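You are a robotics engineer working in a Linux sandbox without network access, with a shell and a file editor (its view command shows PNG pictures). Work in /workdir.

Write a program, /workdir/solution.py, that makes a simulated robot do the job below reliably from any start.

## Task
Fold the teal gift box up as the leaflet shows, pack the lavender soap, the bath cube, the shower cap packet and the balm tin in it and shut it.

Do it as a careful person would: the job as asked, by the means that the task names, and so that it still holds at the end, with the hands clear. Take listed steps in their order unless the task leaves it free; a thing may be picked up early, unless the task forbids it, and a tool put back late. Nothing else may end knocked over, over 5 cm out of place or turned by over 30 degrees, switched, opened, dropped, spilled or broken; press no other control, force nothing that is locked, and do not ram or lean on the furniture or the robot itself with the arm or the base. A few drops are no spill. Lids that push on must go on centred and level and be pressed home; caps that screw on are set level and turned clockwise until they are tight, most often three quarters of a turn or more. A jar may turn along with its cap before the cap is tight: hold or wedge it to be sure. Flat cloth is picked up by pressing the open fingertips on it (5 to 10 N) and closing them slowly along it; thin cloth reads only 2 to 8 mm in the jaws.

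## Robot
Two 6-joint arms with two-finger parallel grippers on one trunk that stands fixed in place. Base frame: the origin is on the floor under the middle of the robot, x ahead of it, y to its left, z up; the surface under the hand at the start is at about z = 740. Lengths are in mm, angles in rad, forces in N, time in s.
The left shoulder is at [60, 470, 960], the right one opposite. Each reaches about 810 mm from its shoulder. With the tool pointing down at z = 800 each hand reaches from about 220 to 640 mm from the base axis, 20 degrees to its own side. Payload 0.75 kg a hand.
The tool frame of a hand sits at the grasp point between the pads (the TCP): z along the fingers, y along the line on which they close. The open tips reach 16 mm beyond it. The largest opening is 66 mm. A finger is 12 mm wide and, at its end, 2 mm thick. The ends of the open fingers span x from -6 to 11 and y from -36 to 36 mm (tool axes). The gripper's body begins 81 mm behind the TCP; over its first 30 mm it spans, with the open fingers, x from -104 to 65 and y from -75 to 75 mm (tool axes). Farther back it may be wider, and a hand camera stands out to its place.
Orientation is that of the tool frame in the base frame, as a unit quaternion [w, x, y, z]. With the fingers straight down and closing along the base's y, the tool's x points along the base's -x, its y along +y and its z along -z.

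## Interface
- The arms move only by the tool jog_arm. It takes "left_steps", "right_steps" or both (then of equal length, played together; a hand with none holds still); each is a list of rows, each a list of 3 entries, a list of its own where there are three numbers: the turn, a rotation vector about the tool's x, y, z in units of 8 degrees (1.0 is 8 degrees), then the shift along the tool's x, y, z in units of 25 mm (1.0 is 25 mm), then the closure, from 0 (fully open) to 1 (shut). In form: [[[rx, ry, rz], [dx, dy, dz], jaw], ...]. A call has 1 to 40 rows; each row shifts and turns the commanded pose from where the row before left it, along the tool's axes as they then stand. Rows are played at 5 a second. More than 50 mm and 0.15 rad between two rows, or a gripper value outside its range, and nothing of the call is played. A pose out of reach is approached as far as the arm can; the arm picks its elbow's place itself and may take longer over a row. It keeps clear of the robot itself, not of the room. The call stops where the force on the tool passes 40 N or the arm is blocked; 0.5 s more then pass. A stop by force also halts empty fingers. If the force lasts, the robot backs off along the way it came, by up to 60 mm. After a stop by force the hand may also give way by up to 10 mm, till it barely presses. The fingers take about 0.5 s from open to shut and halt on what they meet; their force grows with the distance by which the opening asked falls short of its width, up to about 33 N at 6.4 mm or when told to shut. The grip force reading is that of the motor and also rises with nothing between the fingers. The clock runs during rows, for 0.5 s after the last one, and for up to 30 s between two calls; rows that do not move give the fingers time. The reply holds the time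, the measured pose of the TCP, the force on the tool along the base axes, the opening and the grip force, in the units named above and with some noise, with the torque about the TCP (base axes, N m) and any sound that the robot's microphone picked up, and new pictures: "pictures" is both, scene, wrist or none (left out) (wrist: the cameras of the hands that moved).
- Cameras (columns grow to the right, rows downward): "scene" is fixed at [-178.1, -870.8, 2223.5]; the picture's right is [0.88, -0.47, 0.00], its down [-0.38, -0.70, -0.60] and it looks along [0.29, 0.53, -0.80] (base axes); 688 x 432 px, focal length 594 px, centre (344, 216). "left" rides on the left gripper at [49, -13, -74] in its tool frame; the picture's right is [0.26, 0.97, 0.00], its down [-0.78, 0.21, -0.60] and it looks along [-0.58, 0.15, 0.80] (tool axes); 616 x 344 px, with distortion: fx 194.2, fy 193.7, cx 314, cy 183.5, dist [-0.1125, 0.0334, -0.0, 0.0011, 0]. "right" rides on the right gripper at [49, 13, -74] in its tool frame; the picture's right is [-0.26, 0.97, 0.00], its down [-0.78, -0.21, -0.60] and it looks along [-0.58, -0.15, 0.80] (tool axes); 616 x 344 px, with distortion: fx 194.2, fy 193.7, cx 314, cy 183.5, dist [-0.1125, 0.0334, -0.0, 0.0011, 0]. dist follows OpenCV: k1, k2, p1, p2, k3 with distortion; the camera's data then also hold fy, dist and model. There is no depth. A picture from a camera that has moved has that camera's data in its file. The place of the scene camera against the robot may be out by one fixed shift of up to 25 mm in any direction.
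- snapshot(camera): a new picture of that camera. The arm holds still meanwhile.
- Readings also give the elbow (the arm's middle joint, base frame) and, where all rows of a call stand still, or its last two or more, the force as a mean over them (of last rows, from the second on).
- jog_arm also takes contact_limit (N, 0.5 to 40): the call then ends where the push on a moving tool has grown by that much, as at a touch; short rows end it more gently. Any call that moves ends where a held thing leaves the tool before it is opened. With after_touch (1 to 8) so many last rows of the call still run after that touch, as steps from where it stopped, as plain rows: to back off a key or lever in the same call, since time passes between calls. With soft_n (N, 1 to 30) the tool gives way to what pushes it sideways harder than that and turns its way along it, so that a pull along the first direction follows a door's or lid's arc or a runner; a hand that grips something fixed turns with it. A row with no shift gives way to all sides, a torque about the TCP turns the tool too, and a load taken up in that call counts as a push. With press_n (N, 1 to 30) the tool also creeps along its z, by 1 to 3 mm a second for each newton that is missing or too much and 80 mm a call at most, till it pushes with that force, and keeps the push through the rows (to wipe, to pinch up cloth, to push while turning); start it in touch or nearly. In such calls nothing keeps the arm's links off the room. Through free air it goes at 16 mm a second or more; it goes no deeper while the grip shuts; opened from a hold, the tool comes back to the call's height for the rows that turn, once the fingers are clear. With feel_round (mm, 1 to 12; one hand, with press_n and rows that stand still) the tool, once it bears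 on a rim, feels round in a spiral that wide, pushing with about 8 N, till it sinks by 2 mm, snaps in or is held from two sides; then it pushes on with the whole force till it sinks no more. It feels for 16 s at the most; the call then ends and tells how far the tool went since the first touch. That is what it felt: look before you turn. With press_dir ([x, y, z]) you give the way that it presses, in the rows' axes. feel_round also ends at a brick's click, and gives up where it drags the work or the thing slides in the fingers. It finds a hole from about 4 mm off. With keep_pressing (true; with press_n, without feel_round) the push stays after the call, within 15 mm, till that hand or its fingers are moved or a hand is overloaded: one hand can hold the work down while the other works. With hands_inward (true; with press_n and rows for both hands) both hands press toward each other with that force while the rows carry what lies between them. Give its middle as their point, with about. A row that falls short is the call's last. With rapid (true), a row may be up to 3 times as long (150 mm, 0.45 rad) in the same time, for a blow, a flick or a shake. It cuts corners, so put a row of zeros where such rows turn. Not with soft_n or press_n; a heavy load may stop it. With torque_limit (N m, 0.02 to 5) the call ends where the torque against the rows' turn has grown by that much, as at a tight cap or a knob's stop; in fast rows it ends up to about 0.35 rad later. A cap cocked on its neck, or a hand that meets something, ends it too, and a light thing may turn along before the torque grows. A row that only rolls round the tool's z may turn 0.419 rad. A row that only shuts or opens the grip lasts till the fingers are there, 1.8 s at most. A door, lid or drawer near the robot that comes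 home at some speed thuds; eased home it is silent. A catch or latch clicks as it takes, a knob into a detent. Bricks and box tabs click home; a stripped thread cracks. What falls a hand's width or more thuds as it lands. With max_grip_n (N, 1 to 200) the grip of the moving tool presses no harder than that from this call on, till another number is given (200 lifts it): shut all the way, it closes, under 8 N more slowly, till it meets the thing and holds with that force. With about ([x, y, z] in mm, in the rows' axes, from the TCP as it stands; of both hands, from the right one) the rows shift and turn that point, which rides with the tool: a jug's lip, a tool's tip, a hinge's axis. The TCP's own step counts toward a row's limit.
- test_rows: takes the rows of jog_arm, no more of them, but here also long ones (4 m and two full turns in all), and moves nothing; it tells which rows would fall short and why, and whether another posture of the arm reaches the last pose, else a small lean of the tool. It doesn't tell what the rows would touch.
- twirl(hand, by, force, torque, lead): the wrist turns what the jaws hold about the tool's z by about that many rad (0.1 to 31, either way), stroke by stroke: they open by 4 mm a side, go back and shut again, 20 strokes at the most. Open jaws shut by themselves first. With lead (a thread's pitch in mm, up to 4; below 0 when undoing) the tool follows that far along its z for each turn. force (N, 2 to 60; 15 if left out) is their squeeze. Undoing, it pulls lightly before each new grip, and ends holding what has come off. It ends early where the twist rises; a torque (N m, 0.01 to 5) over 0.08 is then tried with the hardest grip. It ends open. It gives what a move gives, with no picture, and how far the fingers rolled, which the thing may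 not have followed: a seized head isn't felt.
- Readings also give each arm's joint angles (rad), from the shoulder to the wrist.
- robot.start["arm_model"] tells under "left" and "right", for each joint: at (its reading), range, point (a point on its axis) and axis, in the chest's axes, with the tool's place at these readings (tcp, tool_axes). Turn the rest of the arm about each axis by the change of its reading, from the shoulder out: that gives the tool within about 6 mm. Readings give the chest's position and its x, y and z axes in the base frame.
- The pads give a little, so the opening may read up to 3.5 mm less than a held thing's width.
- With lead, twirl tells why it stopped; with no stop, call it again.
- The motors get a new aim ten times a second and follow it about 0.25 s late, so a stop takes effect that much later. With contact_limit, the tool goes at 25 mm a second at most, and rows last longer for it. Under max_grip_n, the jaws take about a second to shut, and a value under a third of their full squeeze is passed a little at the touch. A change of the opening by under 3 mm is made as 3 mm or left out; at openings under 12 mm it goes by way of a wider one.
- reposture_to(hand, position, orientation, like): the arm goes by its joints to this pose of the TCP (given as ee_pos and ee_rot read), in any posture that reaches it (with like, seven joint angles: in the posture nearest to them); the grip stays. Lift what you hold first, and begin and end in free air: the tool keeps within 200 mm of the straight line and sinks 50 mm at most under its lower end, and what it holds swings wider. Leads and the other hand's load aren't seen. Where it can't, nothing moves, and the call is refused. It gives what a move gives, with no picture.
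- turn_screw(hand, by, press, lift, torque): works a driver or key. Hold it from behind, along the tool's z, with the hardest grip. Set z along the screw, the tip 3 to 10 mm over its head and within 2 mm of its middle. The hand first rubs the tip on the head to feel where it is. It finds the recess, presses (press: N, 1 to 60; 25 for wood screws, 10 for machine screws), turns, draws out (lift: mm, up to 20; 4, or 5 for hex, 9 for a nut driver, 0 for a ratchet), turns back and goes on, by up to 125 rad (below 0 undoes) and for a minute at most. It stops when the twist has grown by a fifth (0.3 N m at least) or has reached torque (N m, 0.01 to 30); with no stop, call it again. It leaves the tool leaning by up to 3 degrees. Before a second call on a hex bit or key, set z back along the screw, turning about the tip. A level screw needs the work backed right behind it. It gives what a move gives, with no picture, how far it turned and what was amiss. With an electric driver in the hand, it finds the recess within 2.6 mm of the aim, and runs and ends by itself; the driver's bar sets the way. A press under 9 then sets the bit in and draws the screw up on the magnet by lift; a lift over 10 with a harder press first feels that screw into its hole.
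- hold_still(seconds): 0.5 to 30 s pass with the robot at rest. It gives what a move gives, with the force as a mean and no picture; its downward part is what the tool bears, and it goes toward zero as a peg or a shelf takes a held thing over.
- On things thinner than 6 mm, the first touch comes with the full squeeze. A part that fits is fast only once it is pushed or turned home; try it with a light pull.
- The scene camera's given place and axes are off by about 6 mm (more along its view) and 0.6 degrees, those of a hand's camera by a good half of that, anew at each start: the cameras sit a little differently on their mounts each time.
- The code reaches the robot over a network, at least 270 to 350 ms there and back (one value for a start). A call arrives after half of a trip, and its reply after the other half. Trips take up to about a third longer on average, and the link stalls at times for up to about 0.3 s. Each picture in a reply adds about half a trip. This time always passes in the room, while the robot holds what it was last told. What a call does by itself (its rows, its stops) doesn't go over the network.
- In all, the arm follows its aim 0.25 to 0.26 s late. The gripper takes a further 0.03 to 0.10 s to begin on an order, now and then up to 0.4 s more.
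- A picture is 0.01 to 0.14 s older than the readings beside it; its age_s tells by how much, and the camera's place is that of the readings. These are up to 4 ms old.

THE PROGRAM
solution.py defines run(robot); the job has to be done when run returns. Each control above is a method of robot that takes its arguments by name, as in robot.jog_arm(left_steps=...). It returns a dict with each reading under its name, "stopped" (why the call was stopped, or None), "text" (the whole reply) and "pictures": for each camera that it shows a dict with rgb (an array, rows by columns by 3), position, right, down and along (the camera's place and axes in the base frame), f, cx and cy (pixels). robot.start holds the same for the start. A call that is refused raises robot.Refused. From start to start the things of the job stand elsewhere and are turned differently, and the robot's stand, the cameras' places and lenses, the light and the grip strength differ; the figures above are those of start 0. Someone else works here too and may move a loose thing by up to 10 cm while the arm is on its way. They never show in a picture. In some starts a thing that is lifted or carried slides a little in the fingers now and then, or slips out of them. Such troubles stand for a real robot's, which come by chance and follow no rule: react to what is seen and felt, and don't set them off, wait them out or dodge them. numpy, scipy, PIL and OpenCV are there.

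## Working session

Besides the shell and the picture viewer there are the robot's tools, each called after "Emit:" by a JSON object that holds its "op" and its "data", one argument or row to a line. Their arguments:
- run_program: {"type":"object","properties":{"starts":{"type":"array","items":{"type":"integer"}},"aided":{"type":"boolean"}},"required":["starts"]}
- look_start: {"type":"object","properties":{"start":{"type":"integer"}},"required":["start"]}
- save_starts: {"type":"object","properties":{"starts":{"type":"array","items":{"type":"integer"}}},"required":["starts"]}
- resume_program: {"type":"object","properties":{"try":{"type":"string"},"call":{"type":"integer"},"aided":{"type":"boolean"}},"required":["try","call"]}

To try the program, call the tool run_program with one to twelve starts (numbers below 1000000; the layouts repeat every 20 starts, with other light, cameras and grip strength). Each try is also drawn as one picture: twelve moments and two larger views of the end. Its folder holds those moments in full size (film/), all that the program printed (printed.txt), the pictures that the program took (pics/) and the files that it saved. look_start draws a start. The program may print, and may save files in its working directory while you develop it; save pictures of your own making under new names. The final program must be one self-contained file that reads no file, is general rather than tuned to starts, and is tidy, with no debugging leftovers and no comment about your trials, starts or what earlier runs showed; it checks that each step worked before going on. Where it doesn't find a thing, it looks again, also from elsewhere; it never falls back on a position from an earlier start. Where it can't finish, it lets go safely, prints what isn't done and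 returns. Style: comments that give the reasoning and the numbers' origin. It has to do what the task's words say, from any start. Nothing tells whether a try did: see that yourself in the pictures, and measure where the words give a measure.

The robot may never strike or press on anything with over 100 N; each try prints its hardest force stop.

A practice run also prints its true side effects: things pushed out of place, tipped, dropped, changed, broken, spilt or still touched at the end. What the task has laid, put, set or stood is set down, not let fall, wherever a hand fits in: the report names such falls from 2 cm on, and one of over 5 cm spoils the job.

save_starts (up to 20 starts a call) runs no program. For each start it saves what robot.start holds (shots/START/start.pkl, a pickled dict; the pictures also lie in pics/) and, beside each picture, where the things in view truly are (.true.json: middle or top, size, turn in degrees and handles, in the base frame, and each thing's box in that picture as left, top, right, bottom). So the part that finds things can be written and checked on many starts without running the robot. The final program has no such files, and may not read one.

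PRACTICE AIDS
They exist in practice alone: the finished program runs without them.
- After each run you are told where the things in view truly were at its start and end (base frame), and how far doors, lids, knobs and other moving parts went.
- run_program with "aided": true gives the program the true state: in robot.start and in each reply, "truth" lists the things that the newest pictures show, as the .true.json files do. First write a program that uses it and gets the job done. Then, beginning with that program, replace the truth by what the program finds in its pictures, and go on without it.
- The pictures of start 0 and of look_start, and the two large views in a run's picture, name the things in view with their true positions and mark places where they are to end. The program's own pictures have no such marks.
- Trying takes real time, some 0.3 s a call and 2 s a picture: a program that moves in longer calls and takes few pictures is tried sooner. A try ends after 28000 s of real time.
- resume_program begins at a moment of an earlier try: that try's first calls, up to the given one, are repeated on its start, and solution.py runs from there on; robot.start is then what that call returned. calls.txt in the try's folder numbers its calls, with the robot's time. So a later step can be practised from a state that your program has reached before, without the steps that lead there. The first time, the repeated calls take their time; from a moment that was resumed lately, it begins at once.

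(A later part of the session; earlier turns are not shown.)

```bash
cd /workdir; cat src/10_geom.py src/15_body.py src/20_motion.py
```

```text
import numpy as np
import cv2
from scipy.optimize import least_squares
from scipy.spatial.transform import Rotation

rad, deg = np.radians, np.degrees
HANDS = ('left', 'right')
TABLE_Z = 740.0


class Failed(Exception):
    """A step could not be done; the text says which."""


# --------------------------------------------------------------------------
# Rigid transforms (4 x 4, mm)
# --------------------------------------------------------------------------
def Rx(a):
    c, s = np.cos(a), np.sin(a)
    return np.array([[1, 0, 0], [0, c, -s], [0, s, c]])


def Ry(a):
    c, s = np.cos(a), np.sin(a)
    return np.array([[c, 0, s], [0, 1, 0], [-s, 0, c]])


def Rz(a):
    c, s = np.cos(a), np.sin(a)
    return np.array([[c, -s, 0], [s, c, 0], [0, 0, 1]])


def rotm(v):
    return cv2.Rodrigues(np.asarray(v, float))[0]


def rotvec(R):
    return Rotation.from_matrix(R).as_rotvec()


def frame(R=None, p=(0, 0, 0)):
    T = np.eye(4)
    T[:3, 3] = p
    if R is not None:
        T[:3, :3] = R
    return T


def inv(T):
    return frame(T[:3, :3].T, -T[:3, :3].T @ T[:3, 3])


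def apply(T, P):
    return np.asarray(P, float) @ T[:3, :3].T + T[:3, 3]


def twist(x):
    """Small motion from six numbers: turn (mrad), shift (mm)."""
    return frame(rotm(np.asarray(x[:3]) / 1000), x[3:6])


def untwist(T):
    return np.r_[rotvec(T[:3, :3]) * 1000, T[:3, 3]]


def shifted(T, d):
    return frame(T[:3, :3], T[:3, 3] + np.asarray(d, float))


def blend(A, B, u):
    R = A[:3, :3] @ rotm(rotvec(A[:3, :3].T @ B[:3, :3]) * u)
    return frame(R, A[:3, 3] + (B[:3, 3] - A[:3, 3]) * u)


def apart(A, B):
    """Distance (mm) and angle (rad) between two poses."""
    cos = (np.trace(A[:3, :3].T @ B[:3, :3]) - 1) / 2
    return np.linalg.norm(A[:3, 3] - B[:3, 3]), np.arccos(np.clip(cos, -1, 1))


def unit(v):
    v = np.asarray(v, float)
    return v / (np.linalg.norm(v, axis=-1, keepdims=True) + 1e-12)


def wrap(a):
    return (a + np.pi) % (2 * np.pi) - np.pi


def yaw_of(T):
    return np.arctan2(T[1, 0], T[0, 0])


def on_table(x, y, yaw):
    return frame(Rz(yaw), (x, y, TABLE_Z))


# --------------------------------------------------------------------------
# Arm kinematics.  Lengths and ranges are those of robot.start["arm_model"],
# turned back to zero angles; the unused third joint is left out.
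# --------------------------------------------------------------------------
UPPER_ARM = np.array([59.5, 0, 300.0])
FOREARM, WRIST_TO_TCP = 300.0, 199.8
Q_LOW = np.array([-3.054, -1.815, 0.035, -3.054, -1.832, -3.054])
Q_HIGH = np.array([3.054, 1.2217, 3.106, 3.054, 2.199, 3.054])
SHOULDER = {'left': np.array([60.0, 470, 960]), 'right': np.array([60.0, -470, 960])}
JOINT_SIGN = {'left': np.array([-1, 1, 1, -1, 1, -1]), 'right': np.ones(6)}
DOWN = np.diag([-1.0, 1, -1])


def chain(hand, q):
    """A point on each joint's axis, the axes, and the tool's pose."""
    R0 = Rz(q[0])
    R1 = R0 @ Ry(q[1])
    R2 = R1 @ Ry(q[2])
    R3 = R2 @ Rz(q[3])
    R4 = R3 @ Ry(q[4])
    R5 = R4 @ Rz(q[5])
    S = SHOULDER[hand]
    E = S + R1 @ UPPER_ARM
    W = E + R2[:, 2] * FOREARM
    axes = np.array([R0[:, 2], R0[:, 1], R0[:, 1], R2[:, 2], R3[:, 1], R4[:, 2]])
    return np.array([S, S, E, W, W, W]), axes, frame(R5, W + R5[:, 2] * WRIST_TO_TCP)


def fk(hand, q):
    return chain(hand, q)[2]


def levers(hand, q):
    """Motion of the TCP (mm) per rad of each joint, 3 x 6."""
    points, axes, T = chain(hand, q)
    return np.cross(axes, T[:3, 3] - points).T


def ik(hand, T, near=None):
    """Elbow-up joint angles for a pose, with the wrist bent the usual way or nearest to `near`; None beyond reach."""
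    W = T[:3, 3] - WRIST_TO_TCP * T[:3, 2] - SHOULDER[hand]
    r = np.hypot(W[0], W[1])
    upper, kink = np.hypot(UPPER_ARM[0], UPPER_ARM[2]), np.arctan2(UPPER_ARM[0], UPPER_ARM[2])
    cos = (r * r + W[2] ** 2 - upper ** 2 - FOREARM ** 2) / (2 * upper * FOREARM)
    if abs(cos) > 1:
        return None
    bend = np.arccos(cos)
    q0 = np.arctan2(W[1], W[0])
    q1 = np.arctan2(r, W[2]) - np.arctan2(FOREARM * np.sin(bend), upper + FOREARM * cos) - kink
    M = (Rz(q0) @ Ry(q1 + bend + kink)).T @ T[:3, :3]
    a, b, c = np.arctan2(M[1, 2], M[0, 2]), np.arccos(np.clip(M[2, 2], -1, 1)), np.arctan2(M[2, 1], -M[2, 0])
    if near is None:
        return np.array([q0, q1, bend + kink, a, b, c])
    wrists = [near[3:] + wrap(np.array(w) - near[3:]) for w in ([a, b, c], [a + np.pi, -b, c + np.pi])]
    return np.r_[q0, q1, bend + kink, min(wrists, key=lambda w: np.abs(w - near[3:]).sum())]


def in_range(q, margin=0.0):
    return q is not None and bool(np.all(q >= Q_LOW + margin) and np.all(q <= Q_HIGH - margin))


def gravity_torque(hand, q):
    """Rough load on each joint (N m) from typical link masses (kg); it sets friction and sag."""
    points, axes, T = chain(hand, q)
    S, E, W = points[1:4]
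    links = [(0.8, S + (E - S) * 0.7, 1), (0.32, E + (W - E) * 0.35, 2), (0.41, E + (W - E) * 0.83, 3),
             (0.12, W + T[:3, 2] * 45, 4), (0.85, W + T[:3, 2] * 105 - T[:3, 0] * 25, 5)]
    torque = np.zeros(6)
    for mass, centre, last in links:
        arm = (centre - points)[:last + 1]
        torque[:last + 1] += 9.81e-3 * mass * (arm[:, 0] * axes[:last + 1, 1] - arm[:, 1] * axes[:last + 1, 0])
    return torque



# --------------------------------------------------------------------------
# The gripper's shape, as blocks (x0, x1, y0, y1, z0, z1) in the tool frame.
# Sizes are the stated ones, filled in from pictures of one hand by the other.
# --------------------------------------------------------------------------
OPEN = 66.0
TIP = np.array([2.5, 0, 15.7])      # middle of the line between the fingertips
TIP_HALF = 4.5                      # half the width of a fingertip
BODY = [(-18, 35, -75, 75, -110, -75),      # rail
        (35, 68, -35, 35, -100, -70),       # camera
        (-125, -30, -25, 25, -160, -100),   # bracket opposite the camera
        (-30, 30, -35, 35, -240, -110)]     # wrist
FINGER = [(-3, 8, 0, 4, 8, 15.7), (-8, 13, 0, 9, -5, 8), (-15, 20, 0, 16, -22, -5), (-27, 32, 0, 27, -75, -22)]
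PLATFORM = np.array([(-400, 180, -680, 680, 770, 830)], float)      # the plate that the arms stand on


def gripper_blocks(width, fingers=True):
    blocks = list(BODY)
    for x0, x1, y0, y1, z0, z1 in FINGER if fingers else []:
        blocks += [(x0, x1, width / 2 + y0, width / 2 + y1, z0, z1), (x0, x1, -width / 2 - y1, -width / 2 - y0, z0, z1)]
    return np.array(blocks, float)


def block_points(blocks):
    grid = np.stack(np.meshgrid(*[(0, 0.5, 1)] * 3), -1).reshape(-1, 3)
    return (blocks[:, None, ::2] + grid * (blocks[:, None, 1::2] - blocks[:, None, ::2])).reshape(-1, 3)


def gap_to_blocks(points, blocks):
    """Least distance from points to blocks; below zero inside one."""
    d = np.maximum(blocks[:, ::2] - points[:, None], points[:, None] - blocks[:, 1::2])
    return (np.linalg.norm(np.maximum(d, 0), axis=2) + np.minimum(d.max(2), 0)).min()


def gap_between_hands(A, width_a, B, width_b):
    a, b = gripper_blocks(width_a), gripper_blocks(width_b)
    return min(gap_to_blocks(apply(inv(B) @ A, block_points(a)), b), gap_to_blocks(apply(inv(A) @ B, block_points(b)), a))


def tool_axes(fingers, camera_side):
    """Orientation with the fingers along one direction and the hand's camera toward another."""
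    z = unit(fingers)
    x = unit(np.asarray(camera_side, float) - z * (z @ camera_side))
    return np.array([x, np.cross(z, x), z]).T


def tips_at(R, point, toward=(0, 0, 0), width=0.0):
    """Pose that has the fingertips' lower corners around `point`.

    With `toward`, one fingertip is at the point and the other lies `width` off on that side."""
    side = np.sign(R[:, 1] @ toward) * width / 2
    return frame(R, np.asarray(point, float) + R[:, 1] * side - R @ TIP + (0, 0, TIP_HALF * abs(R[2, 0])))


# --------------------------------------------------------------------------
# Motion.  All poses here are true ones: the readings plus the joint offsets
# that the calibration finds.
# --------------------------------------------------------------------------
STIFFNESS = np.array([43.0, 265, 227, 10, 37, 10])     # N m / rad of the joints
ROW_TIME = 0.2
USUAL_WRIST = np.array([0, 0, 0, 0, 1.2, 0])
NO_LOAD = np.zeros(6)


class Stopped(Failed):
    """The robot cut a move short."""


class Arm:
    def __init__(self, name, reply):
        self.name = name
        self.side = np.sign(SHOULDER[name][1])
        self.offset = np.zeros(6)       # true minus read joint angles
        self.mount = np.eye(4)          # true camera against the camera as given
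        self.trim = np.zeros(6)         # learnt rest error of the joints
        self.read(reply)
        self.opening = OPEN             # what the fingers were last told
        self.forget_aim()

    def forget_aim(self):
        """After a stop the motors' aim is only known to lie near the readings."""
        self.aim, self.goal, self.load, self.aim_known = self.q.copy(), self.pose, NO_LOAD, False

    def read(self, reply):
        coarse = np.array(reply[self.name + '_joint angles'])[[0, 1, 3, 4, 5, 6]] * JOINT_SIGN[self.name]
        # The position is given more finely than the angles, so it corrects them.
        J = levers(self.name, coarse)
        miss = np.array(reply[self.name + '_ee_pos']) - fk(self.name, coarse)[:3, 3]
        self.q = coarse + J.T @ np.linalg.solve(J @ J.T + 1e4 * np.eye(3), miss)
        self.width = reply[self.name + '_width']
        self.felt = np.array(reply[self.name + '_ft_force'])

    @property
    def pose(self):
        return fk(self.name, self.q + self.offset)

    def joints(self, T, near=None):
        """Joint readings at which the tool truly has pose T."""
        q = ik(self.name, T, (self.q if near is None else near) + self.offset)
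        return None if q is None else q - self.offset

    def aim_for(self, q, way, load):
        """The aim that brings the soft joints to q, moving in direction `way` (-1..1 each), under a load.

        Sag and dead band (mrad) were fitted to the rest errors after free moves."""
        g = gravity_torque(self.name, q)
        sag = np.array([0, 2.7 * g[1] + 1, 4, 8.5 * g[3], 4 * g[4], 0]) / 1000
        band = np.array([2.5, 6.5 + 1.5 * abs(g[1]), 7.5, 3.3, 5.2, 5]) / 1000
        points, axes, T = chain(self.name, q + self.offset)
        torque = np.cross(axes, T[:3, 3] - points) @ load[:3] + axes @ load[3:]
        return np.clip(q - sag - self.trim + way * band + torque / 1000 / STIFFNESS, Q_LOW + 0.003, Q_HIGH - 0.003)


class Path:
    """Way points for one hand; a step is (pose, opening, load), and one step makes one row."""

    def __init__(self, arm):
        self.arm = arm
        self.steps = []
        self.end = (arm.goal, arm.opening, arm.load)

    def to(self, T=None, speed=60.0, opening=None, push=None, at=None, rows=None):
        """Straight on to T, at `speed` mm/s (a rad of turn counts as 200 mm).

        `push` is the force (N) that the hand is to put on the work by then, at the point `at`."""
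        A, opening0, load0 = self.end
        T = A if T is None else T
        opening = opening0 if opening is None else opening
        load = load0
        if push is not None:
            lever = T[:3, :3] @ TIP if at is None else at - T[:3, 3]
            load = np.r_[np.zeros(3) + push, np.cross(lever, np.zeros(3) + push)]
        length, angle = apart(A, T)
        n = rows or max(1, int(np.ceil(max(length, 200 * angle) / (speed * ROW_TIME))))
        for u in np.arange(1, n + 1) / n:
            self.steps.append((blend(A, T, u), opening0 + (opening - opening0) * u, load0 + (load - load0) * u))
        self.end = self.steps[-1]
        return self

    def by(self, shift, speed=60.0, **more):
        return self.to(shifted(self.end[0], shift), speed, **more)

    def wait(self, rows):
        return self.to(rows=rows)

    def swing(self, T, opening=None, speed=170.0):
        """On to T along a line that is straight in the joints, for long moves in free air."""
        arm = self.arm
        q0, q1 = ik(arm.name, self.end[0], arm.q), ik(arm.name, T)
        if q1 is None:
            raise Failed('the %s hand cannot reach %s' % (arm.name, T[:3, 3].round()))
        n = int(np.abs((q1 - q0) * [550, 550, 400, 200, 200, 150]).max() / (speed * ROW_TIME)) + 1
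        for u in np.arange(1, n + 1) / n:
            self.to(fk(arm.name, q0 + (q1 - q0) * u), opening=opening, push=0, rows=1)
        return self


class Rig:
    def __init__(self, robot):
        self.robot = robot
        self.reply = robot.start
        self.arms = {h: Arm(h, robot.start) for h in HANDS}

    def take(self, reply):
        self.reply = reply
        for arm in self.arms.values():
            arm.read(reply)

    def regain_aim(self, arm):
        """Rows count from the motors' aim; one absolute move, in free air, makes it known."""
        if not arm.aim_known:
            T = fk(arm.name, arm.aim)
            x, y, z, w = Rotation.from_matrix(T[:3, :3]).as_quat()
            like = np.insert(arm.aim * JOINT_SIGN[arm.name], 2, 0.0)
            self.take(self.robot.reposture_to(hand=arm.name, position=T[:3, 3].tolist(), orientation=[w, x, y, z],
                                              like=like.tolist()))
            arm.aim_known = True

    def aims(self, path, rows):
        """Joint aims and openings for a path, drawn out to `rows` rows."""
        arm = path.arm
        steps = path.steps + [path.end] * (rows - len(path.steps))
        q, way, out = arm.q, np.zeros(6), []
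        for T, opening, load in steps:
            new = arm.joints(T, q)
            if not in_range(new):
                raise Failed('the %s hand cannot reach %s' % (arm.name, T[:3, 3].round()))
            way = np.clip(way + (new - q) / 0.002, -1, 1)
            q = new
            out.append((arm.aim_for(q, way, load), opening))
        # Two rows let the joints arrive; the last takes the friction lead off, so they do not creep on.
        return out + [out[-1]] * 2 + [(arm.aim_for(q, 0, load), opening)], q, way

    def play(self, *paths, learn=False, **options):
        """Play paths of one or both hands together."""
        rows = max(len(p.steps) for p in paths)
        plans = [self.aims(p, rows) for p in paths]
        table = []      # per row, the row of each hand
        last = [p.arm.aim for p in paths]
        for k in range(rows + 3):
            new = [plan[0][k] for plan in plans]
            moves = [apart(fk(p.arm.name, a), fk(p.arm.name, b)) for p, a, (b, _) in zip(paths, last, new)]
            parts = int(max(max(d / 45, a / 0.135) for d, a in moves)) + 1     # limits of one row
            for i in range(parts):
                line = []
                for p, a, (b, opening) in zip(paths, last, new):
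                    D = inv(fk(p.arm.name, a + (b - a) * i / parts)) @ fk(p.arm.name, a + (b - a) * (i + 1) / parts)
                    line.append([(deg(rotvec(D[:3, :3])) / 8).tolist(), (D[:3, 3] / 25).tolist(),
                                 float(np.clip(1 - opening / OPEN, 0, 1))])
                table.append(line)
            last = [b for b, _ in new]
        for part in np.array_split(np.arange(len(table)), (len(table) + 39) // 40):
            steps = {p.arm.name + '_steps': [table[k][i] for k in part] for i, p in enumerate(paths)}
            self.take(self.robot.jog_arm(**steps, **options))
            if self.reply['stopped'] or any('out of reach' in key for key in self.reply):
                for p in paths:
                    p.arm.forget_aim()
                    p.arm.opening = p.arm.width
                raise Stopped('a move was cut short: %s' % (self.reply['stopped'] or 'out of reach'))
        for p, (aims, q, way) in zip(paths, plans):
            arm = p.arm
            arm.aim = aims[-1][0]
            arm.goal, arm.opening, arm.load = p.end
            if learn:
                arm.trim += 0.2 * np.clip(arm.q - q, -0.01, 0.01) * (np.abs(way) > 0.99)

    def settle(self, *arms, within=1.2, tries=4):
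        """Nudge hands that stand in free air until the readings are on the goal."""
        for _ in range(tries):
            off = [a for a in arms if apart(a.pose, a.goal)[0] > within]
            if not off:
                break
            self.play(*[Path(a).wait(1) for a in off], learn=True)
```

```bash
cd /workdir; cat src/30_box.py src/40_vision.py src/50_calib.py src/60_eyes.py
```

```text
# --------------------------------------------------------------------------
# The box, as rigid panels on hinges.  Box frame: origin on the table under
# the middle of the floor, +y toward the lid.  Outlines (mm) were measured on
# the flat blank; names end in + or - for the side in x.
# --------------------------------------------------------------------------
CARD = 1.9


def _panels():
    def both(half):
        return half + [(-x, y) for x, y in half[::-1]]

    # name: (parent, point on the hinge, axis about which it folds up, outline)
    table = {
        'floor': (None, (0, 0), (1, 0), both([(96, -79.5), (96, 79.5)])),
        'front': ('floor', (0, -79.5), (-1, 0), both([(95.5, -131.5), (95.5, -79.5)])),
        'top': ('front', (0, -131.5), (-1, 0), both([(94, -136.5), (94, -131.5)])),
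        'inner': ('top', (0, -136.5), (-1, 0), both([(91, -187.5), (93.7, -136.5)])),
        'back': ('floor', (0, 79.5), (1, 0), both([(95.5, 79.5), (95.5, 131.5)])),
        'lid': ('back', (0, 131.5), (1, 0), both([(93, 131.5), (93, 283.6)])),
        'flap': ('lid', (0, 283.6), (1, 0), both([(88.2, 283.6), (76.6, 328)])),
    }
    for s, tag in ((1, '+'), (-1, '-')):
        def mirrored(points):
            return [(s * x, y) for x, y in points][::s]

        table['side' + tag] = ('floor', (96 * s, 0), (0, -s), mirrored([(96, -77), (148, -77), (148, 77), (96, 77)]))
        table['ear_f' + tag] = ('side' + tag, (122 * s, -77), (-1, 0), mirrored(
            [(98, -137.8), (136.6, -137.8), (146.6, -117.6), (146.6, -77), (98, -77)]))
        table['ear_b' + tag] = ('side' + tag, (122 * s, 77), (1, 0), mirrored(
            [(98, 77), (146.6, 77), (146.6, 113.7), (136.6, 133.8), (98, 133.8)]))
        table['wing' + tag] = ('lid', (93 * s, 208), (0, -s), mirrored(
            [(93, 135.6), (108.2, 141.2), (123, 157.8), (137.5, 184.8), (137.5, 261.1), (93, 278.8)]))
    return {name: (parent, np.r_[point, CARD / 2], np.r_[axis, 0.0], np.array(outline, float))
            for name, (parent, point, axis, outline) in table.items()}


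PANELS = _panels()
NAMES = list(PANELS)
CREASES = NAMES[1:]


class Box:
    """Pose of the floor and the angle (degrees) of each crease."""

    def __init__(self, pose, angles=None):
        self.pose = pose
        self.angles = dict.fromkeys(CREASES, 0.0)
        self.angles.update(angles or {})

    def but(self, changes=None, pose=None):
        return Box(self.pose if pose is None else pose, {**self.angles, **(changes or {})})

    def frames(self):
        """For each panel, the transform from its place in the flat blank to the base frame."""
        out = {'floor': self.pose}
        for name in CREASES:
            parent, point, axis, _ = PANELS[name]
            R = rotm(axis * rad(self.angles[name]))
            out[name] = out[parent] @ frame(R, point - R @ point)
        return out


def _edge_samples(step=6.0):
    """Points along the panels' rims: panel, point, outward direction, and whether it is a hinge."""
    rows = []
    hinges = [(NAMES.index(n), NAMES.index(PANELS[n][0]), PANELS[n][1][:2], PANELS[n][2][:2]) for n in CREASES]
    for i, name in enumerate(NAMES):
        outline = PANELS[name][3]
        for a, b in zip(outline, np.roll(outline, -1, 0)):
            length = np.linalg.norm(b - a)
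            if length < 8:
                continue
            d = (b - a) / length
            mate = -1
            for child, parent, point, axis in hinges:
                if i in (child, parent) and abs(d @ axis) > 0.999 and abs((a - point) @ [-d[1], d[0]]) < 0.1:
                    mate = child + parent - i
            for u in np.linspace(3, length - 3, int(length / step) + 1):
                p = a + d * u
                tab = name == 'inner' and p[1] < -187 and 36 < abs(p[0]) < 72
                rows.append((i, p[0], p[1] - 2 * tab, d[1], -d[0], mate))
    rows = np.array(rows)
    zero = np.zeros((len(rows), 1))
    return rows[:, 0].astype(int), np.hstack([rows[:, 1:3], zero + CARD / 2]), np.hstack([rows[:, 3:5], zero]), \
        rows[:, 5].astype(int)


RIM_PANEL, RIM_POINT, RIM_OUT, RIM_MATE = _edge_samples()


def panel_hits(frames, origin, rays):
    """Distance along each ray to each panel (inf where it misses), rays x panels."""
    out = np.full((len(rays), len(NAMES)), np.inf)
    for i, name in enumerate(NAMES):
        back = inv(frames[name])
        o, d = apply(back, origin), rays @ back[:3, :3].T
        t = (CARD / 2 - o[2]) / np.where(np.abs(d[:, 2]) < 1e-9, 1e-9, d[:, 2])
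        p = o[:2] + t[:, None] * d[:, :2]
        outline = PANELS[name][3]
        edge = np.roll(outline, -1, 0) - outline
        normal = np.c_[edge[:, 1], -edge[:, 0]]
        inside = np.all(p @ normal.T <= (outline * normal).sum(1), 1) & (t > 0)
        out[inside, i] = t[inside]
    return out


# --------------------------------------------------------------------------
# Pictures
# --------------------------------------------------------------------------
class View:
    """One picture with its camera; `pose` is the camera's (x right, y down, z along)."""

    def __init__(self, name, data):
        self.name = name
        self.rgb = data['rgb']
        self.f = np.array([data['f'], data.get('fy', data['f'])])
        self.centre = np.array([data['cx'], data['cy']]) - 0.5     # pixel middles are whole numbers
        self.dist = np.array(data.get('dist', np.zeros(5)), float)
        U, _, V = np.linalg.svd(np.array([data['right'], data['down'], data['along']]).T)
        self.given = self.pose = frame(U @ V, data['position'])
        image = self.rgb.astype(np.float32)
        self.red, self.green = image[..., 0].copy(), image[..., 1].copy()
        r, g, b = cv2.split(cv2.GaussianBlur(image, (0, 0), 0.7))
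        teal = (g - r > 0.25 * g + 5) & (b > 0.6 * g) & (b < 1.45 * g)
        dark = (np.maximum(np.maximum(r, g), b) < 70) & ~teal       # the robot
        self.teal, self.dark = teal.astype(np.float32), dark.astype(np.float32)
        self.light = 1 - self.teal - self.dark

    def project(self, P, pose=None):
        """Pixels of points, and which of them are in the picture."""
        X = apply(inv(self.pose if pose is None else pose), P)
        z = np.maximum(X[..., 2], 1e-3)
        x, y = X[..., 0] / z, X[..., 1] / z
        r2 = x * x + y * y
        k1, k2, p1, p2, k3 = self.dist
        gain = 1 + r2 * (k1 + r2 * (k2 + r2 * k3))
        uv = np.stack([x * gain + 2 * p1 * x * y + p2 * (r2 + 2 * x * x),
                       y * gain + p1 * (r2 + 2 * y * y) + 2 * p2 * x * y], -1) * self.f + self.centre
        size = np.array(self.rgb.shape[1::-1])
        return np.clip(uv, -1e4, 1e4), (X[..., 2] > 10) & np.all((uv > 1) & (uv < size - 2), -1)

    def sample(self, image, uv, outside=0.0):
        uv = uv.astype(np.float32)
        if uv.ndim == 2:
            return self.sample(image, uv[:, None], outside)[:, 0]
        return cv2.remap(image, uv[..., 0], uv[..., 1], cv2.INTER_LINEAR, borderValue=outside)


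class Rims:
    """The rim points of a box that a view should show, and where the picture has them."""

    def __init__(self, view, box, reach, pose=None):
        pose = view.pose if pose is None else pose
        frames = box.frames()
        F = np.array([frames[n] for n in NAMES])[RIM_PANEL]
        P = np.einsum('nij,nj->ni', F[:, :3, :3], RIM_POINT) + F[:, :3, 3]
        out, face = np.einsum('nij,nj->ni', F[:, :3, :3], RIM_OUT), F[:, :3, 2]
        along = np.cross(face, out)
        ray = P - pose[:3, 3]
        depth = np.linalg.norm(ray, axis=1)
        # `away` is across the line of sight and off the panel; the outer of the card's two faces makes the edge.
        away = unit(np.cross(along, ray))
        away *= np.where((away * out).sum(1) < 0, -1, 1)[:, None]
        lift = np.sign((face * away).sum(1)) * CARD / 2
        P = P + face * lift[:, None]
        pixel = depth / view.f[0]
        hits = panel_hits(frames, pose[:3, 3], unit(P + away * (2.5 * pixel)[:, None] - pose[:3, 3]))
        hidden = panel_hits(frames, pose[:3, 3], unit(P - away * (1.5 * pixel)[:, None] - pose[:3, 3]))
        hidden[np.arange(len(P)), RIM_PANEL] = np.inf
        uv, seen = view.project(P, pose)
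        keep = seen & np.isinf(hits.min(1)) & (hidden.min(1) > depth - 4)
        self.view, self.panel = view, RIM_PANEL[keep]
        self.local = RIM_POINT[keep] + np.outer(lift[keep], [0, 0, 1])
        P, uv = P[keep], uv[keep]
        tangent = unit(view.project(P + along[keep] * 0.5, pose)[0] - uv)
        n = np.c_[tangent[:, 1], -tangent[:, 0]]
        self.normal = n * np.sign(((view.project(P + away[keep] * 0.5, pose)[0] - uv) * n).sum(1))[:, None]
        self.expected = len(P)
        self.found = uv
        if len(P):
            self.search(uv, reach)

    def search(self, uv, reach):
        """Look along each normal for the step from teal to a light background."""
        view = self.view
        s = np.arange(-reach - 3, reach + 3.01, 0.5)
        line = uv[:, None] + s[None, :, None] * self.normal[:, None]
        red = view.sample(view.red, line, np.nan)
        fits = (view.sample(view.teal, line)[:, :-12] > 0.5) & (view.sample(view.light, line)[:, 12:] > 0.5)
        step = np.nan_to_num(red[:, 8:-4] - red[:, 4:-8])
        s = s[6:-6]
        k = np.argmax(step * fits * np.exp(-0.5 * (s / reach) ** 2), 1)
        i = np.arange(len(k))
        good = fits[i, k] & (step[i, k] > 25) & (k > 0) & (k < len(s) - 1)
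        k = np.clip(k, 1, len(s) - 2)
        a, b, c = step[i, k - 1], step[i, k], step[i, k + 1]
        # Blur draws the step 0.2 px into the darker card.
        d = s[k] + 0.5 * np.clip(0.5 * (a - c) / np.minimum(a - 2 * b + c, -1e-6), -1, 1) + 0.2
        self.found = (uv + d[:, None] * self.normal)[good]
        self.panel, self.local, self.normal = self.panel[good], self.local[good], self.normal[good]

    def misses(self, frames, pose=None):
        """Pixels by which the model's rims lie outside those found."""
        F = np.array([frames[n] for n in NAMES])[self.panel]
        P = np.einsum('nij,nj->ni', F[:, :3, :3], self.local) + F[:, :3, 3]
        return ((self.view.project(P, pose)[0] - self.found) * self.normal).sum(1)


def locate_camera(view, box, reaches):
    """Camera pose that lays the box's rims on the picture, its weight matrix, and the points that agree."""
    pose, frames = view.pose, box.frames()
    loose = np.array([100, 100, 100, 20, 20, 20.0])     # mrad, mm: only there to keep poor views solvable
    for reach in reaches:
        rims = Rims(view, box, reach, pose)
        if len(rims.found) < 25:
            return pose, np.zeros((6, 6)), 0
        fit = least_squares(lambda x: np.r_[rims.misses(frames, pose @ twist(x)), x / loose * reach / 10],
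                            np.zeros(6), loss='cauchy', f_scale=reach / 6, x_scale=loose, max_nfev=12)
        pose = pose @ twist(fit.x)
    return pose, fit.jac[:-6].T @ fit.jac[:-6], int((np.abs(fit.fun[:-6]) < 0.7).sum())


def find_blank(views, cell=4.0):
    """Rough pose of the flat blank: its outline is tried at every turn against the teal on the table."""
    xs, ys = np.arange(-100, 1000, cell), np.arange(-800, 800, cell)
    grid = np.stack([*np.meshgrid(xs, ys), np.full((len(ys), len(xs)), TABLE_Z)], -1)
    vote = np.zeros(grid.shape[:2], np.float32)
    for view in views:
        uv, seen = view.project(grid)
        vote += seen * view.sample(view.teal - view.light, uv) * (1.0 if view.name == 'scene' else 0.3)
    half, best = int(370 / cell), (-np.inf,)
    vote = cv2.copyMakeBorder(vote, half, half, half, half, cv2.BORDER_CONSTANT, value=0)
    for yaw in rad(np.arange(0, 360, 3.0)):
        shape = np.zeros((2 * half + 1,) * 2, np.uint8)
        for *_, outline in PANELS.values():
            cv2.fillConvexPoly(shape, np.int32(np.round(outline @ Rz(yaw)[:2, :2].T / cell + half)), 1)
        shape = 2.0 * shape - cv2.dilate(shape, np.ones((13, 13)))      # -1 in a band around it
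        _, score, _, (i, j) = cv2.minMaxLoc(cv2.matchTemplate(vote, shape.astype(np.float32), cv2.TM_CCORR))
        best = max(best, (score, xs[i], ys[j], yaw))
    return on_table(*best[1:]), best[0] * cell ** 2



def fit_box(views, box, loose, slide=10.0, reaches=(10, 6, 3, 3)):
    """The box as the pictures show it, starting from a guess.

    `loose` gives the doubt (degrees) of each crease that may have moved, `slide` that of the box's place (mm).
    Returns the box and the doubts that remain, as (x, y, turn, creases...)."""
    names = list(loose)
    spread = np.r_[slide, slide, slide * 5, [loose[n] for n in names]]

    def varied(x):
        return box.but({n: box.angles[n] + d for n, d in zip(names, x[3:])},
                       box.pose @ frame(Rz(x[2] / 1000), (x[0], x[1], 0)))

    x = np.zeros(len(spread))
    for reach in reaches:
        rims = [Rims(view, varied(x), reach if view.name != 'scene' else max(reach / 2, 2.5)) for view in views]

        def errors(x):
            frames = varied(x).frames()
            return np.concatenate([r.misses(frames) for r in rims] + [x / spread * reach / 3])

        fit = least_squares(errors, x, loss='cauchy', f_scale=reach / 4, x_scale=spread, max_nfev=8)
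        x = fit.x
    return varied(x), np.sqrt(np.diag(np.linalg.inv(fit.jac.T @ fit.jac + np.diag(1e-3 / spread ** 2))))

# --------------------------------------------------------------------------
# Calibration.  The flat blank is a large target of known shape, so a few
# pictures of it give each arm's joint offsets and each camera's true mount.
# --------------------------------------------------------------------------
def rest_pose(hand):
    """Up and to the arm's own side, out of the other arm's way."""
    side = np.sign(SHOULDER[hand][1])
    return frame(Rz(-side * rad(35)) @ DOWN, (290, side * 330, 960))


def calibration_poses(hand, target, count):
    """Poses above the table that show `target` and tell most about the twelve unknowns of an arm."""
    side = np.sign(SHOULDER[hand][1])
    rng = np.random.default_rng(0)
    options = []
    while len(options) < 150:
        p = np.array([rng.uniform(310, 470), side * rng.uniform(-20, 260), rng.uniform(840, 900)])
        fingers = unit(target + np.r_[rng.uniform(-90, 90, 2), 0] - p)
        spin = rng.uniform(-np.pi, np.pi)
        T = frame(tool_axes(fingers, (np.cos(spin), np.sin(spin), 0)), p)
        q = ik(hand, T, USUAL_WRIST)
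        if fingers[2] < -0.68 and in_range(q, 0.2) and q[4] > 0.35 and abs(q[3]) < 1.3 and abs(q[5]) < 2:
            J = np.array([untwist(inv(T) @ fk(hand, q + d)) for d in np.eye(6) / 1000]).T
            options.append((q[5], T, np.hstack([J, np.eye(6)]) / np.array([2, 2, 2, 0.5, 0.5, 0.5])[:, None]))
    known = np.diag(1 / np.r_[[60.0] * 6, [6.0] * 3, [4.0] * 3] ** 2)
    chosen = []
    for _ in range(count):
        best = max(range(len(options)), key=lambda i: np.linalg.slogdet(known + options[i][2].T @ options[i][2])[1])
        chosen.append(options.pop(best))
        known = known + chosen[-1][2].T @ chosen[-1][2]
    return [T for _, T, _ in sorted(chosen, key=lambda c: c[0])]


def solve_calibration(shots, blank):
    """Offsets and mounts of both arms and the blank's pose, from (hand, joints, mount, camera in box frame, weight)."""
    # Spreads as stated for the robot: some degrees a joint; about 0.3 degrees and 4 mm a mount.
    spread = np.r_[np.tile(np.r_[[60.0] * 6, [5.0] * 3, [4.0] * 3], 2), 100, 50, 50]

    def unpack(x):
        pose = on_table(blank[0, 3] + x[25], blank[1, 3] + x[26], yaw_of(blank) + x[24] / 1000)
        return {h: (x[12 * i:12 * i + 6] / 1000, twist(x[12 * i + 6:12 * i + 12])) for i, h in enumerate(HANDS)}, pose

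    def errors(x):
        arms, pose = unpack(x)
        return [root @ untwist(inv(pose @ seen) @ fk(h, q + arms[h][0]) @ mount @ arms[h][1])
                for h, q, mount, seen, root in shots]

    fit = least_squares(lambda x: np.concatenate(errors(x) + [x / spread]), np.zeros(27), x_scale=spread,
                        loss='soft_l1', f_scale=2)
    return (*unpack(fit.x), np.array([np.linalg.norm(e) for e in errors(fit.x)]))


def weight_root(hessian):
    """Whitening for a camera pose: the picture's own doubt (1 px) plus that of the readings (1.5 mrad, 0.4 mm)."""
    cov = np.linalg.inv(hessian + 1e-6 * np.eye(6)) + np.diag([1.5, 1.5, 1.5, 0.4, 0.4, 0.4]) ** 2
    return np.linalg.cholesky(np.linalg.inv(cov)).T


class Station(Rig):
    """The robot together with what it knows about its cameras."""

    def __init__(self, robot):
        super().__init__(robot)
        self.scene_pose = None
        self.mounts = {h: inv(fk(h, self.arms[h].q)) @ View(h, self.picture(h)).given for h in HANDS}

    def picture(self, camera):
        return self.robot.snapshot(camera=camera)['pictures'][camera]

    def look(self, *cameras):
        """New pictures, with the cameras where they truly are."""
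        views = [View(name, self.picture(name)) for name in cameras]
        for view in views:
            if view.name != 'scene':
                arm = self.arms[view.name]
                view.q = ik(arm.name, view.given @ inv(self.mounts[arm.name]), arm.q)
                view.pose = fk(arm.name, view.q + arm.offset) @ self.mounts[arm.name] @ arm.mount
            elif self.scene_pose is not None:
                view.pose = self.scene_pose
        return views

    def rest(self, *arms):
        for arm in arms:
            self.regain_aim(arm)
        self.play(*[Path(arm).swing(rest_pose(arm.name), OPEN) for arm in arms], learn=True)

    def calibrate(self):
        self.rest(*self.arms.values())
        scene, = self.look('scene')
        blank, _ = find_blank([scene])
        shots = []
        for hand, arm in self.arms.items():
            for T in calibration_poses(hand, apply(blank, (0, 60, 0)), 7):
                self.play(Path(arm).swing(T), learn=True)
                view, = self.look(hand)
                start = blank if any(s[0] == hand for s in shots) else find_blank([view])[0]
                seen, hessian, count = locate_camera(view, Box(start), (35, 25, 15, 8, 4, 3))
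                if count > 60:
                    shots.append((hand, view.q, self.mounts[hand], inv(start) @ seen, weight_root(hessian)))
                    found, blank, misfit = solve_calibration(shots, blank)
                    arm.offset, arm.mount = found[hand]
                    arm.goal = arm.pose
            self.rest(arm)
        for hand, arm in self.arms.items():
            arm.offset, arm.mount = found[hand]
            arm.goal = arm.pose
        print('misfit', len(misfit), misfit.max(), 'blank', blank[:2, 3], deg(yaw_of(blank)))
        self.scene_pose = locate_camera(scene, Box(blank), (20, 12, 6, 3, 3))[0]
        return Box(blank)
```

```bash
cd /workdir; cat dev/common.py dev/exp15.py dev/mk.sh dev/d.sh dev/dry.py dev/dry_hooks.py dev/sheet.py dev/lib.py; cat runs/041_start19/printed.txt | tail -60
```

```text
import pickle
np.set_printoptions(precision=1,suppress=True,linewidth=200)
SHORT={'front wall':'front','wall top':'top','inner wall':'inner','back wall':'back','lid':'lid','lid flap':'flap','right side':'side+','left side':'side-','right front ear':'ear_f+','left front ear':'ear_f-','right back ear':'ear_b+','left back ear':'ear_b-','right lid wing':'wing+','left lid wing':'wing-'}
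class Spy:
    """passes calls on and logs pictures with the truth"""
    def __init__(s,robot): s.r=robot; s.start=robot.start; s.Refused=robot.Refused; s.truth={}; s.n=0; s.keys=set()
    def __getattr__(s,k):
        def f(**kw):
            r=getattr(s.r,k)(**kw); s.n+=1
            if r.get('pictures'):
                for t in r.get('truth',[]): s.truth[t['name']]=t
            for key in r:
                if key not in s.start and 'mean force' not in key and 'allow a turn' not in key and key not in('taken','stops so far') and not key.startswith('stopped') and key not in s.keys and key not in('stopped','text','pictures','truth'): s.keys.add(key); print('   KEY',s.n,key,str(r[key])[:80])
            for line in r.get('text','').split('\n'):
                if 'click' in line or 'thud' in line or 'sound' in line: print('   SOUND',s.n,line[:100])
            if r.get('stopped'): print('   STOP',s.n,r['stopped'][:90])
            for key in r:
                if 'out of reach' in key: print('   REACH',s.n,key,r[key])
            return r
        return f
LOG=dict(shots=[],marks={})
def startkey(robot): return [round(v) for v in robot.start['left_ee_pos']+robot.start['right_ee_pos']]
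def tpose(tr):
    b=tr['teal gift box']; return on_table(b['centre'][0],b['centre'][1],rad(b['yaw']))
TRUE0={13:(472,1,175),0:(371,22,-149),7:(369,-27,-26),19:(440,63,-177)}
def err(a): return '%s err %s F %s w %.0f'%(a.name[0],a.pose[:3,3]-a.goal[:3,3],a.felt.round(),a.width)
class Dev(Folder):
    def boot(S):
        if RESUME:
            d=pickle.loads(RESUME); S.robot.n=d['n']
            for h,a in S.arms.items(): a.__dict__.update(d['arms'][h])
            S.__dict__.update(d['self']); S.box=Box(*d['box']); S.take_sides(); return d['name']
        k=np.array(startkey(S.robot))
        S.st=[s for s,c in CAL.items() if c['key'] is not None and np.abs(k-c['key']).max()<2][0]; c=CAL[S.st]
        for h,a in S.arms.items(): a.offset,a.mount,_=[np.array(x) for x in c['cal'][h]]; a.goal=a.pose
        S.scene_pose=np.array(c['scene']); S.box=Box(np.array(c['box'])); S.take_sides(); S.rest(*S.arms.values())
    def mark(S,name):
        own={k:v for k,v in S.__dict__.items() if k not in('robot','arms','reply','box','front','back','lastV')}
        LOG['marks'][name]=pickle.dumps(dict(name=name,n=S.robot.n,arms={h:dict(a.__dict__) for h,a in S.arms.items()},self=own,box=(S.box.pose,S.box.angles)))
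        print('== mark',name,'call',S.robot.n); pickle.dump(LOG,open('log.pkl','wb'))
    def show(S,tag,*cams):
        S.robot.truth.clear(); V=S.lastV=S.look(*(cams or ('scene',))); tr=S.robot.truth
        ang={SHORT[n[14:]]:t['now'] for n,t in tr.items() if 'now' in t}; b=tr.get('teal gift box',{})
        print('[%d] %s t=%.0f'%(S.robot.n,tag,S.reply.get('t')),*[round(v) for v in b.get('centre',[])],b.get('yaw'),b.get('tilt') or '',' '.join('%s:%d'%(k,round(v)) for k,v in sorted(ang.items()) if abs(v-S.box.angles[k])>1.4))
        LOG['shots'].append(dict(tag=tag,views=[dict(name=v.name,rgb=v.rgb,f=v.f,centre=v.centre,dist=v.dist,pose=v.pose) for v in V],truth=dict(tr),ang=ang,box=(S.box.pose,dict(S.box.angles)),tools={h:(a.pose,a.width) for h,a in S.arms.items()}))
        pickle.dump(LOG,open('log.pkl','wb')); return ang
    def debug(S,tag,arm): print('   ',err(arm),end=' '); S.show(tag,arm.name)
    def see(S,tag,*cams):
        ang=S.show(tag,*(cams or ('scene','left','right'))); x,y,w=TRUE0[S.st]
        M=np.array(CAL[S.st]['box'])@inv(on_table(x,y,rad(w)))
        g=S.box.but(ang,M@tpose(S.robot.truth) if 'teal gift box' in S.robot.truth else None); S.box,sd=fit_box(S.lastV,g,{},3.)
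        LOG['shots'][-1]['fit']=(S.box.pose,dict(S.box.angles))
        d=untwist(inv(g.pose)@S.box.pose)[2:5]
        if np.abs(d[1:]).max()>4: print('   fit-truth',d,sd)
def steps(robot,todo):
    S=Dev(Spy(robot)); done=S.boot(); names=[n for n,_ in todo]
    for n,f in todo[names.index(done)+1 if done else 0:]:
        try: f(S)
        except (Failed,robot.Refused) as e:
            globals().get('_p',print)('FAILED',n,repr(e)[:200]); S.show('failed','scene','left','right'); return
        S.robot.hold_still(seconds=.5); S.mark(n)
def run(robot):
    steps(robot,[('drag',lambda S:S.bring(400,45)),('sides',Dev.fold_sides),('fears',Dev.fold_front_ears),('bears',Dev.fold_back_ears),('front',Dev.fold_front),('bend',Dev.fold_front1),('roll',Dev.fold_front2),('tabs',Dev.fold_front3),
     ('back',Dev.fold_back),('wings',Dev.fold_wings),('flap',Dev.fold_flap),('flap2',Dev.fold_flap2),('shut',Dev.shut)])
# usage: mk.sh dev/expN.py [RUNDIR MARK]
cd /workdir
python3 - "$2" "$3" <<'P'
import sys,pickle
r=None
if sys.argv[1]:
    r=pickle.load(open(sys.argv[1]+'/log.pkl','rb'))['marks'][sys.argv[2]]; print('resume at call',pickle.loads(r)['n'])
open('tmp/resume.py','w').write('RESUME=%r\n'%r)
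P
cat src/[1-8]*.py dev/cal.py tmp/resume.py dev/common.py "$1" > solution.py
cd /workdir; python3 dev/dry.py ${1:-19} 2>&1 | cut -c1-250 | grep -v '\^' | tail -${2:-12}
# dry run of solution.py's steps with an ideal robot: reports reach failures and clearances
import sys,re,pickle
sys.path.insert(0,'/workdir'); src=open('/workdir/solution.py').read(); exec(compile(src,'solution.py','exec')); _p=print
def print(*a,**k): pass
st=int(sys.argv[1]) if len(sys.argv)>1 else 13
s0=pickle.load(open(f'/workdir/shots/{st}/start.pkl','rb'))
class Fake:
    start=s0; Refused=Exception
    def __getattr__(s,k): return lambda **kw: s0
W={}
def note(k,v,where):
    if v<W.get(k,(1e9,))[0]: W[k]=(v,where)
def play(S,*paths,learn=False,**o):
    rows=max(len(p.steps) for p in paths); plans=[S.aims(p,rows) for p in paths]; who=sys._getframe(1).f_code.co_name+':%d'%sys._getframe(1).f_lineno
    F=S.box.frames()
    for k in range(rows):
        now={h:(a.goal,a.opening) for h,a in S.arms.items()}
        for p,pl in zip(paths,plans):
            T,w,_=(p.steps+[p.end]*rows)[k]; now[p.arm.name]=(T,w); q=pl[0][k][0]
            P=apply(T,block_points(gripper_blocks(w))); body=apply(T,block_points(gripper_blocks(w,False)))
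            note('plat',gap_to_blocks(P,PLATFORM),who); note('table',body[:,2].min()-740,who)
            note('leaf',((600-P[:,0])+(P[:,2]-740)*.4).min(),who)
            Wp=T[:3,3]-199.8*T[:3,2]-SHOULDER[p.arm.name]; note('reach',605.8-np.linalg.norm(Wp),who); note('joint',1000*np.minimum(q-Q_LOW,Q_HIGH-q)[[0,1,3,4,5]].min(),who); note('q4',1000*abs(q[4]),who)
            for n in NAMES:
                O=PANELS[n][3]; pts=apply(inv(T)@F[n],RIM_POINT[RIM_PANEL==NAMES.index(n)])
                if len(pts): note('card',gap_to_blocks(pts,gripper_blocks(w,False)),who+' '+n)
        note('hands',gap_between_hands(*now['left'],*now['right']),who)
    for p,(aims,q,way) in zip(paths,plans):
        a=p.arm; a.q=q; a.aim=q; a.goal,a.opening,a.load=p.end; a.width=a.opening+(5 if 0<a.opening<66 else 0)
Dev.play=play; Dev.regain_aim=lambda S,a:setattr(a,'aim_known',True); Dev.show=lambda *a:{}; Dev.debug=lambda *a:None; Dev.see=lambda *a:None
Station.__init__=lambda S,r:Rig.__init__(S,r)
def mark(S,name):
    _p(name,' | '.join('%s %.0f %s'%(k,v,w if v<(25 if k not in('joint','q4') else 150) else '') for k,(v,w) in W.items())); W.clear()
Dev.mark=mark
def after(meth,fn):
    old=getattr(Dev,meth)
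    def new(S,*a,**k): r=old(S,*a,**k); fn(S,*a,**k); return r
    setattr(Dev,meth,new)
after('lift_from_flat',lambda S,arm,c,b:setattr(S,'_lift',1))
_st=Dev.standing
def standing(S,name):
    if getattr(S,'_lift',0): S._lift=0; S.box.angles[name]=28
    if getattr(S,'_sw',0): S.box.angles[name]=S._sw; S._sw=0
    return _st(S,name)
Dev.standing=standing
after('sweep',lambda S,arm,c,a,peak:setattr(S,'_sw',.59*peak))
after('twist_ear',lambda S,arm,name,peak:S.box.angles.update({name:.59*peak}))
exec(open('/workdir/dev/dry_hooks.py').read())
run(Fake())
after('raise_wall',lambda S,arm,last,*p:S.box.angles.update(dict(front=42,top=2,inner=13) if last=='inner' else dict(back=38,lid=0,flap=15)))
after('bend',lambda S,arm,n,t,f,p,r,*a:S.box.angles.update(r))
after('roll_front',lambda S,arm:S.box.angles.update(front=90,top=90,inner=90))
after('squeeze',lambda S,arm,n,*a:S.box.angles.update({n:104}))
# usage: sheet.py RUN_DIR cols scale cams(comma) [tag regex] [crop x0,y0,x1,y1]
import sys,re,pickle,cv2,numpy as np
o=pickle.load(open(sys.argv[1]+'/log.pkl','rb')); cols=int(sys.argv[2]); k=float(sys.argv[3]); cams=sys.argv[4].split(','); pat=sys.argv[5] if len(sys.argv)>5 else '.'
crop=[int(x) for x in sys.argv[6].split(',')] if len(sys.argv)>6 else None
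ims=[]
for i,s in enumerate(o['shots']):
    if not re.search(pat,'%d:%s'%(i,s['tag'])): continue
    for v in s['views']:
        if v['name'] not in cams: continue
        im=((v['rgb'][...,::-1]/255.)**.7*255).astype('u1')
        if crop: im=im[crop[1]:crop[3],crop[0]:crop[2]]
        im=cv2.resize(im,None,fx=k,fy=k,interpolation=cv2.INTER_CUBIC if k>1 else cv2.INTER_AREA); cv2.putText(im,'%d:%s'%(i,s['tag']),(3,14),0,.5,(0,0,255),1); ims.append(im)
H=max(i.shape[0] for i in ims);W=max(i.shape[1] for i in ims)
ims=[cv2.copyMakeBorder(i,0,H-i.shape[0],0,W-i.shape[1],0) for i in ims]
while len(ims)%cols: ims.append(ims[0]*0)
cv2.imwrite('/workdir/tmp/v.png',np.vstack([np.hstack(ims[r:r+cols]) for r in range(0,len(ims),cols)]))
import glob,pickle,json,sys,time
for _f in sorted(glob.glob('/workdir/src/[1-8]*.py')): exec(compile(open(_f).read(),_f,'exec'))
np.set_printoptions(precision=1,suppress=True,linewidth=200)
def start(i):
    s=pickle.load(open(f'/workdir/shots/{i}/start.pkl','rb'))
    if 'pictures' not in s: s['pictures']={k:s[k] for k in('scene','left','right')}
    th={}
    for c in ['scene','left','right']:
        for t in json.load(open(f'/workdir/shots/{i}/pics/000_{c}.true.json'))['things']: th[t['name']]=t
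    return s,th
def draw(view,box,k=1,pose=None,col=(0,0,255),im=None):
    if im is None: im=cv2.resize(view.rgb[...,::-1],None,fx=k,fy=k,interpolation=cv2.INTER_CUBIC)
    F=box.frames()
    for n in NAMES:
        O=PANELS[n][3]; P=np.vstack([a+(b-a)*np.linspace(0,1,12)[:,None] for a,b in zip(O,np.roll(O,-1,0))])
        P=apply(F[n],np.c_[P,0*P[:,0]+CARD/2]); uv,ok=view.project(P,pose); uv=np.int32(((uv+.5)*k-.5)*8)
        for i in range(len(P)-1):
            if ok[i] and ok[i+1]: cv2.line(im,tuple(map(int,uv[i])),tuple(map(int,uv[i+1])),col,1,cv2.LINE_AA,3)
    return im
   grip 1.0
    r err [-0.2  1.   0.3] F [ 5.  2. -0.] w 1 [275] bent t=831 391 42 741 -180.0  flap:5 wing-:112
[279] wing bent t=849 390 41 741 -180.0  flap:13 wing-:66
    r err [-8.7  3.6 -2.6] F [ 2. -1. -0.] w 22 [282] over t=860 390 42 741 -180.0  wing-:154
    r err [-2.7  4.4 -0.6] F [-2.  4. -1.] w 7 [285] flat t=862 391 41 741 -180.0  wing-:172
[289] wing t=880 391 42 741 -179.0  back:34 wing-:104
   grip 1.0
    r err [-0.8 -0.3 -0.1] F [-2.  0. -2.] w 1 [294] bent t=899 391 42 741 -179.0  flap:-4 lid:-2 wing+:111
[298] wing bent t=917 391 42 741 -179.0  flap:3 wing+:65
    r err [10.5 -4.7  2.6] F [-3. -0. -1.] w 23 [301] over t=929 392 42 741 -179.0  lid:-2 wing+:152
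    r err [ 4.6 -2.8  3.2] F [-2. -4.  3.] w 6 [304] flat t=932 392 43 741 -179.0  wing+:172
[308] wing t=950 392 43 741 -179.0  back:32 wing+:104
== mark wings call 309
   grip 1.0
    r err [-0.6  1.9  1.5] F [ 1.  6. -1.] w 1 [314] bent t=964 391 42 741 -179.0  flap:135
[318] flap bent t=983 391 42 741 -179.0  back:17 flap:80
== mark flap call 319
    r err [ 1.4 -1.9  1.7] F [ 0.  0. -1.] w 48 [322] at 80 t=997 391 42 741 -179.0  back:13 flap:64 lid:-3
    r err [ 1.2 -0.7  0.8] F [-1. -2.  1.] w 45 [324] at 98 t=999 391 43 741 -179.0  back:13 flap:106 lid:-2
    r err [-2.2  4.2 -0.8] F [-1. -1. -2.] w 37 [326] at 121 t=1002 391 43 741 -179.0  flap:135
    r err [-2.6  6.2 -0.3] F [ 3.  1. -1.] w 23 [328] over t=1005 391 43 741 -179.0  flap:104 lid:-3
    r err [1.2 1.3 2.4] F [ 1. -0.  0.] w 0 [331] flat t=1008 392 43 741 -179.0  lid:-3
[335] flap t=1025 392 43 741 -179.0  back:2 flap:64 lid:-3
== mark flap2 call 336
   STOP 342 stopped in row 16 (right hand): the force on the tool passed its limit at 55 N (the readin
FAILED shut Stopped('a move was cut short: stopped in row 16 (right hand): the force on the tool passed its limit at 55 N (the readings are from after the stop); the commanded pose is now the measured one')
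[345] failed t=1051 392 39 741 -179.0  
```

```bash
cd /workdir; python3 dev/sheet.py runs/041_start19 3 0.8 right 'flap|at |over|flat'; ls start0/pics; ls runs/041_start19
```

```text
000_left.json
000_left.png
000_right.json
000_right.png
000_scene.json
000_scene.png
calls.txt
film
film.png
log.pkl
pics
printed.txt
solution.py
```

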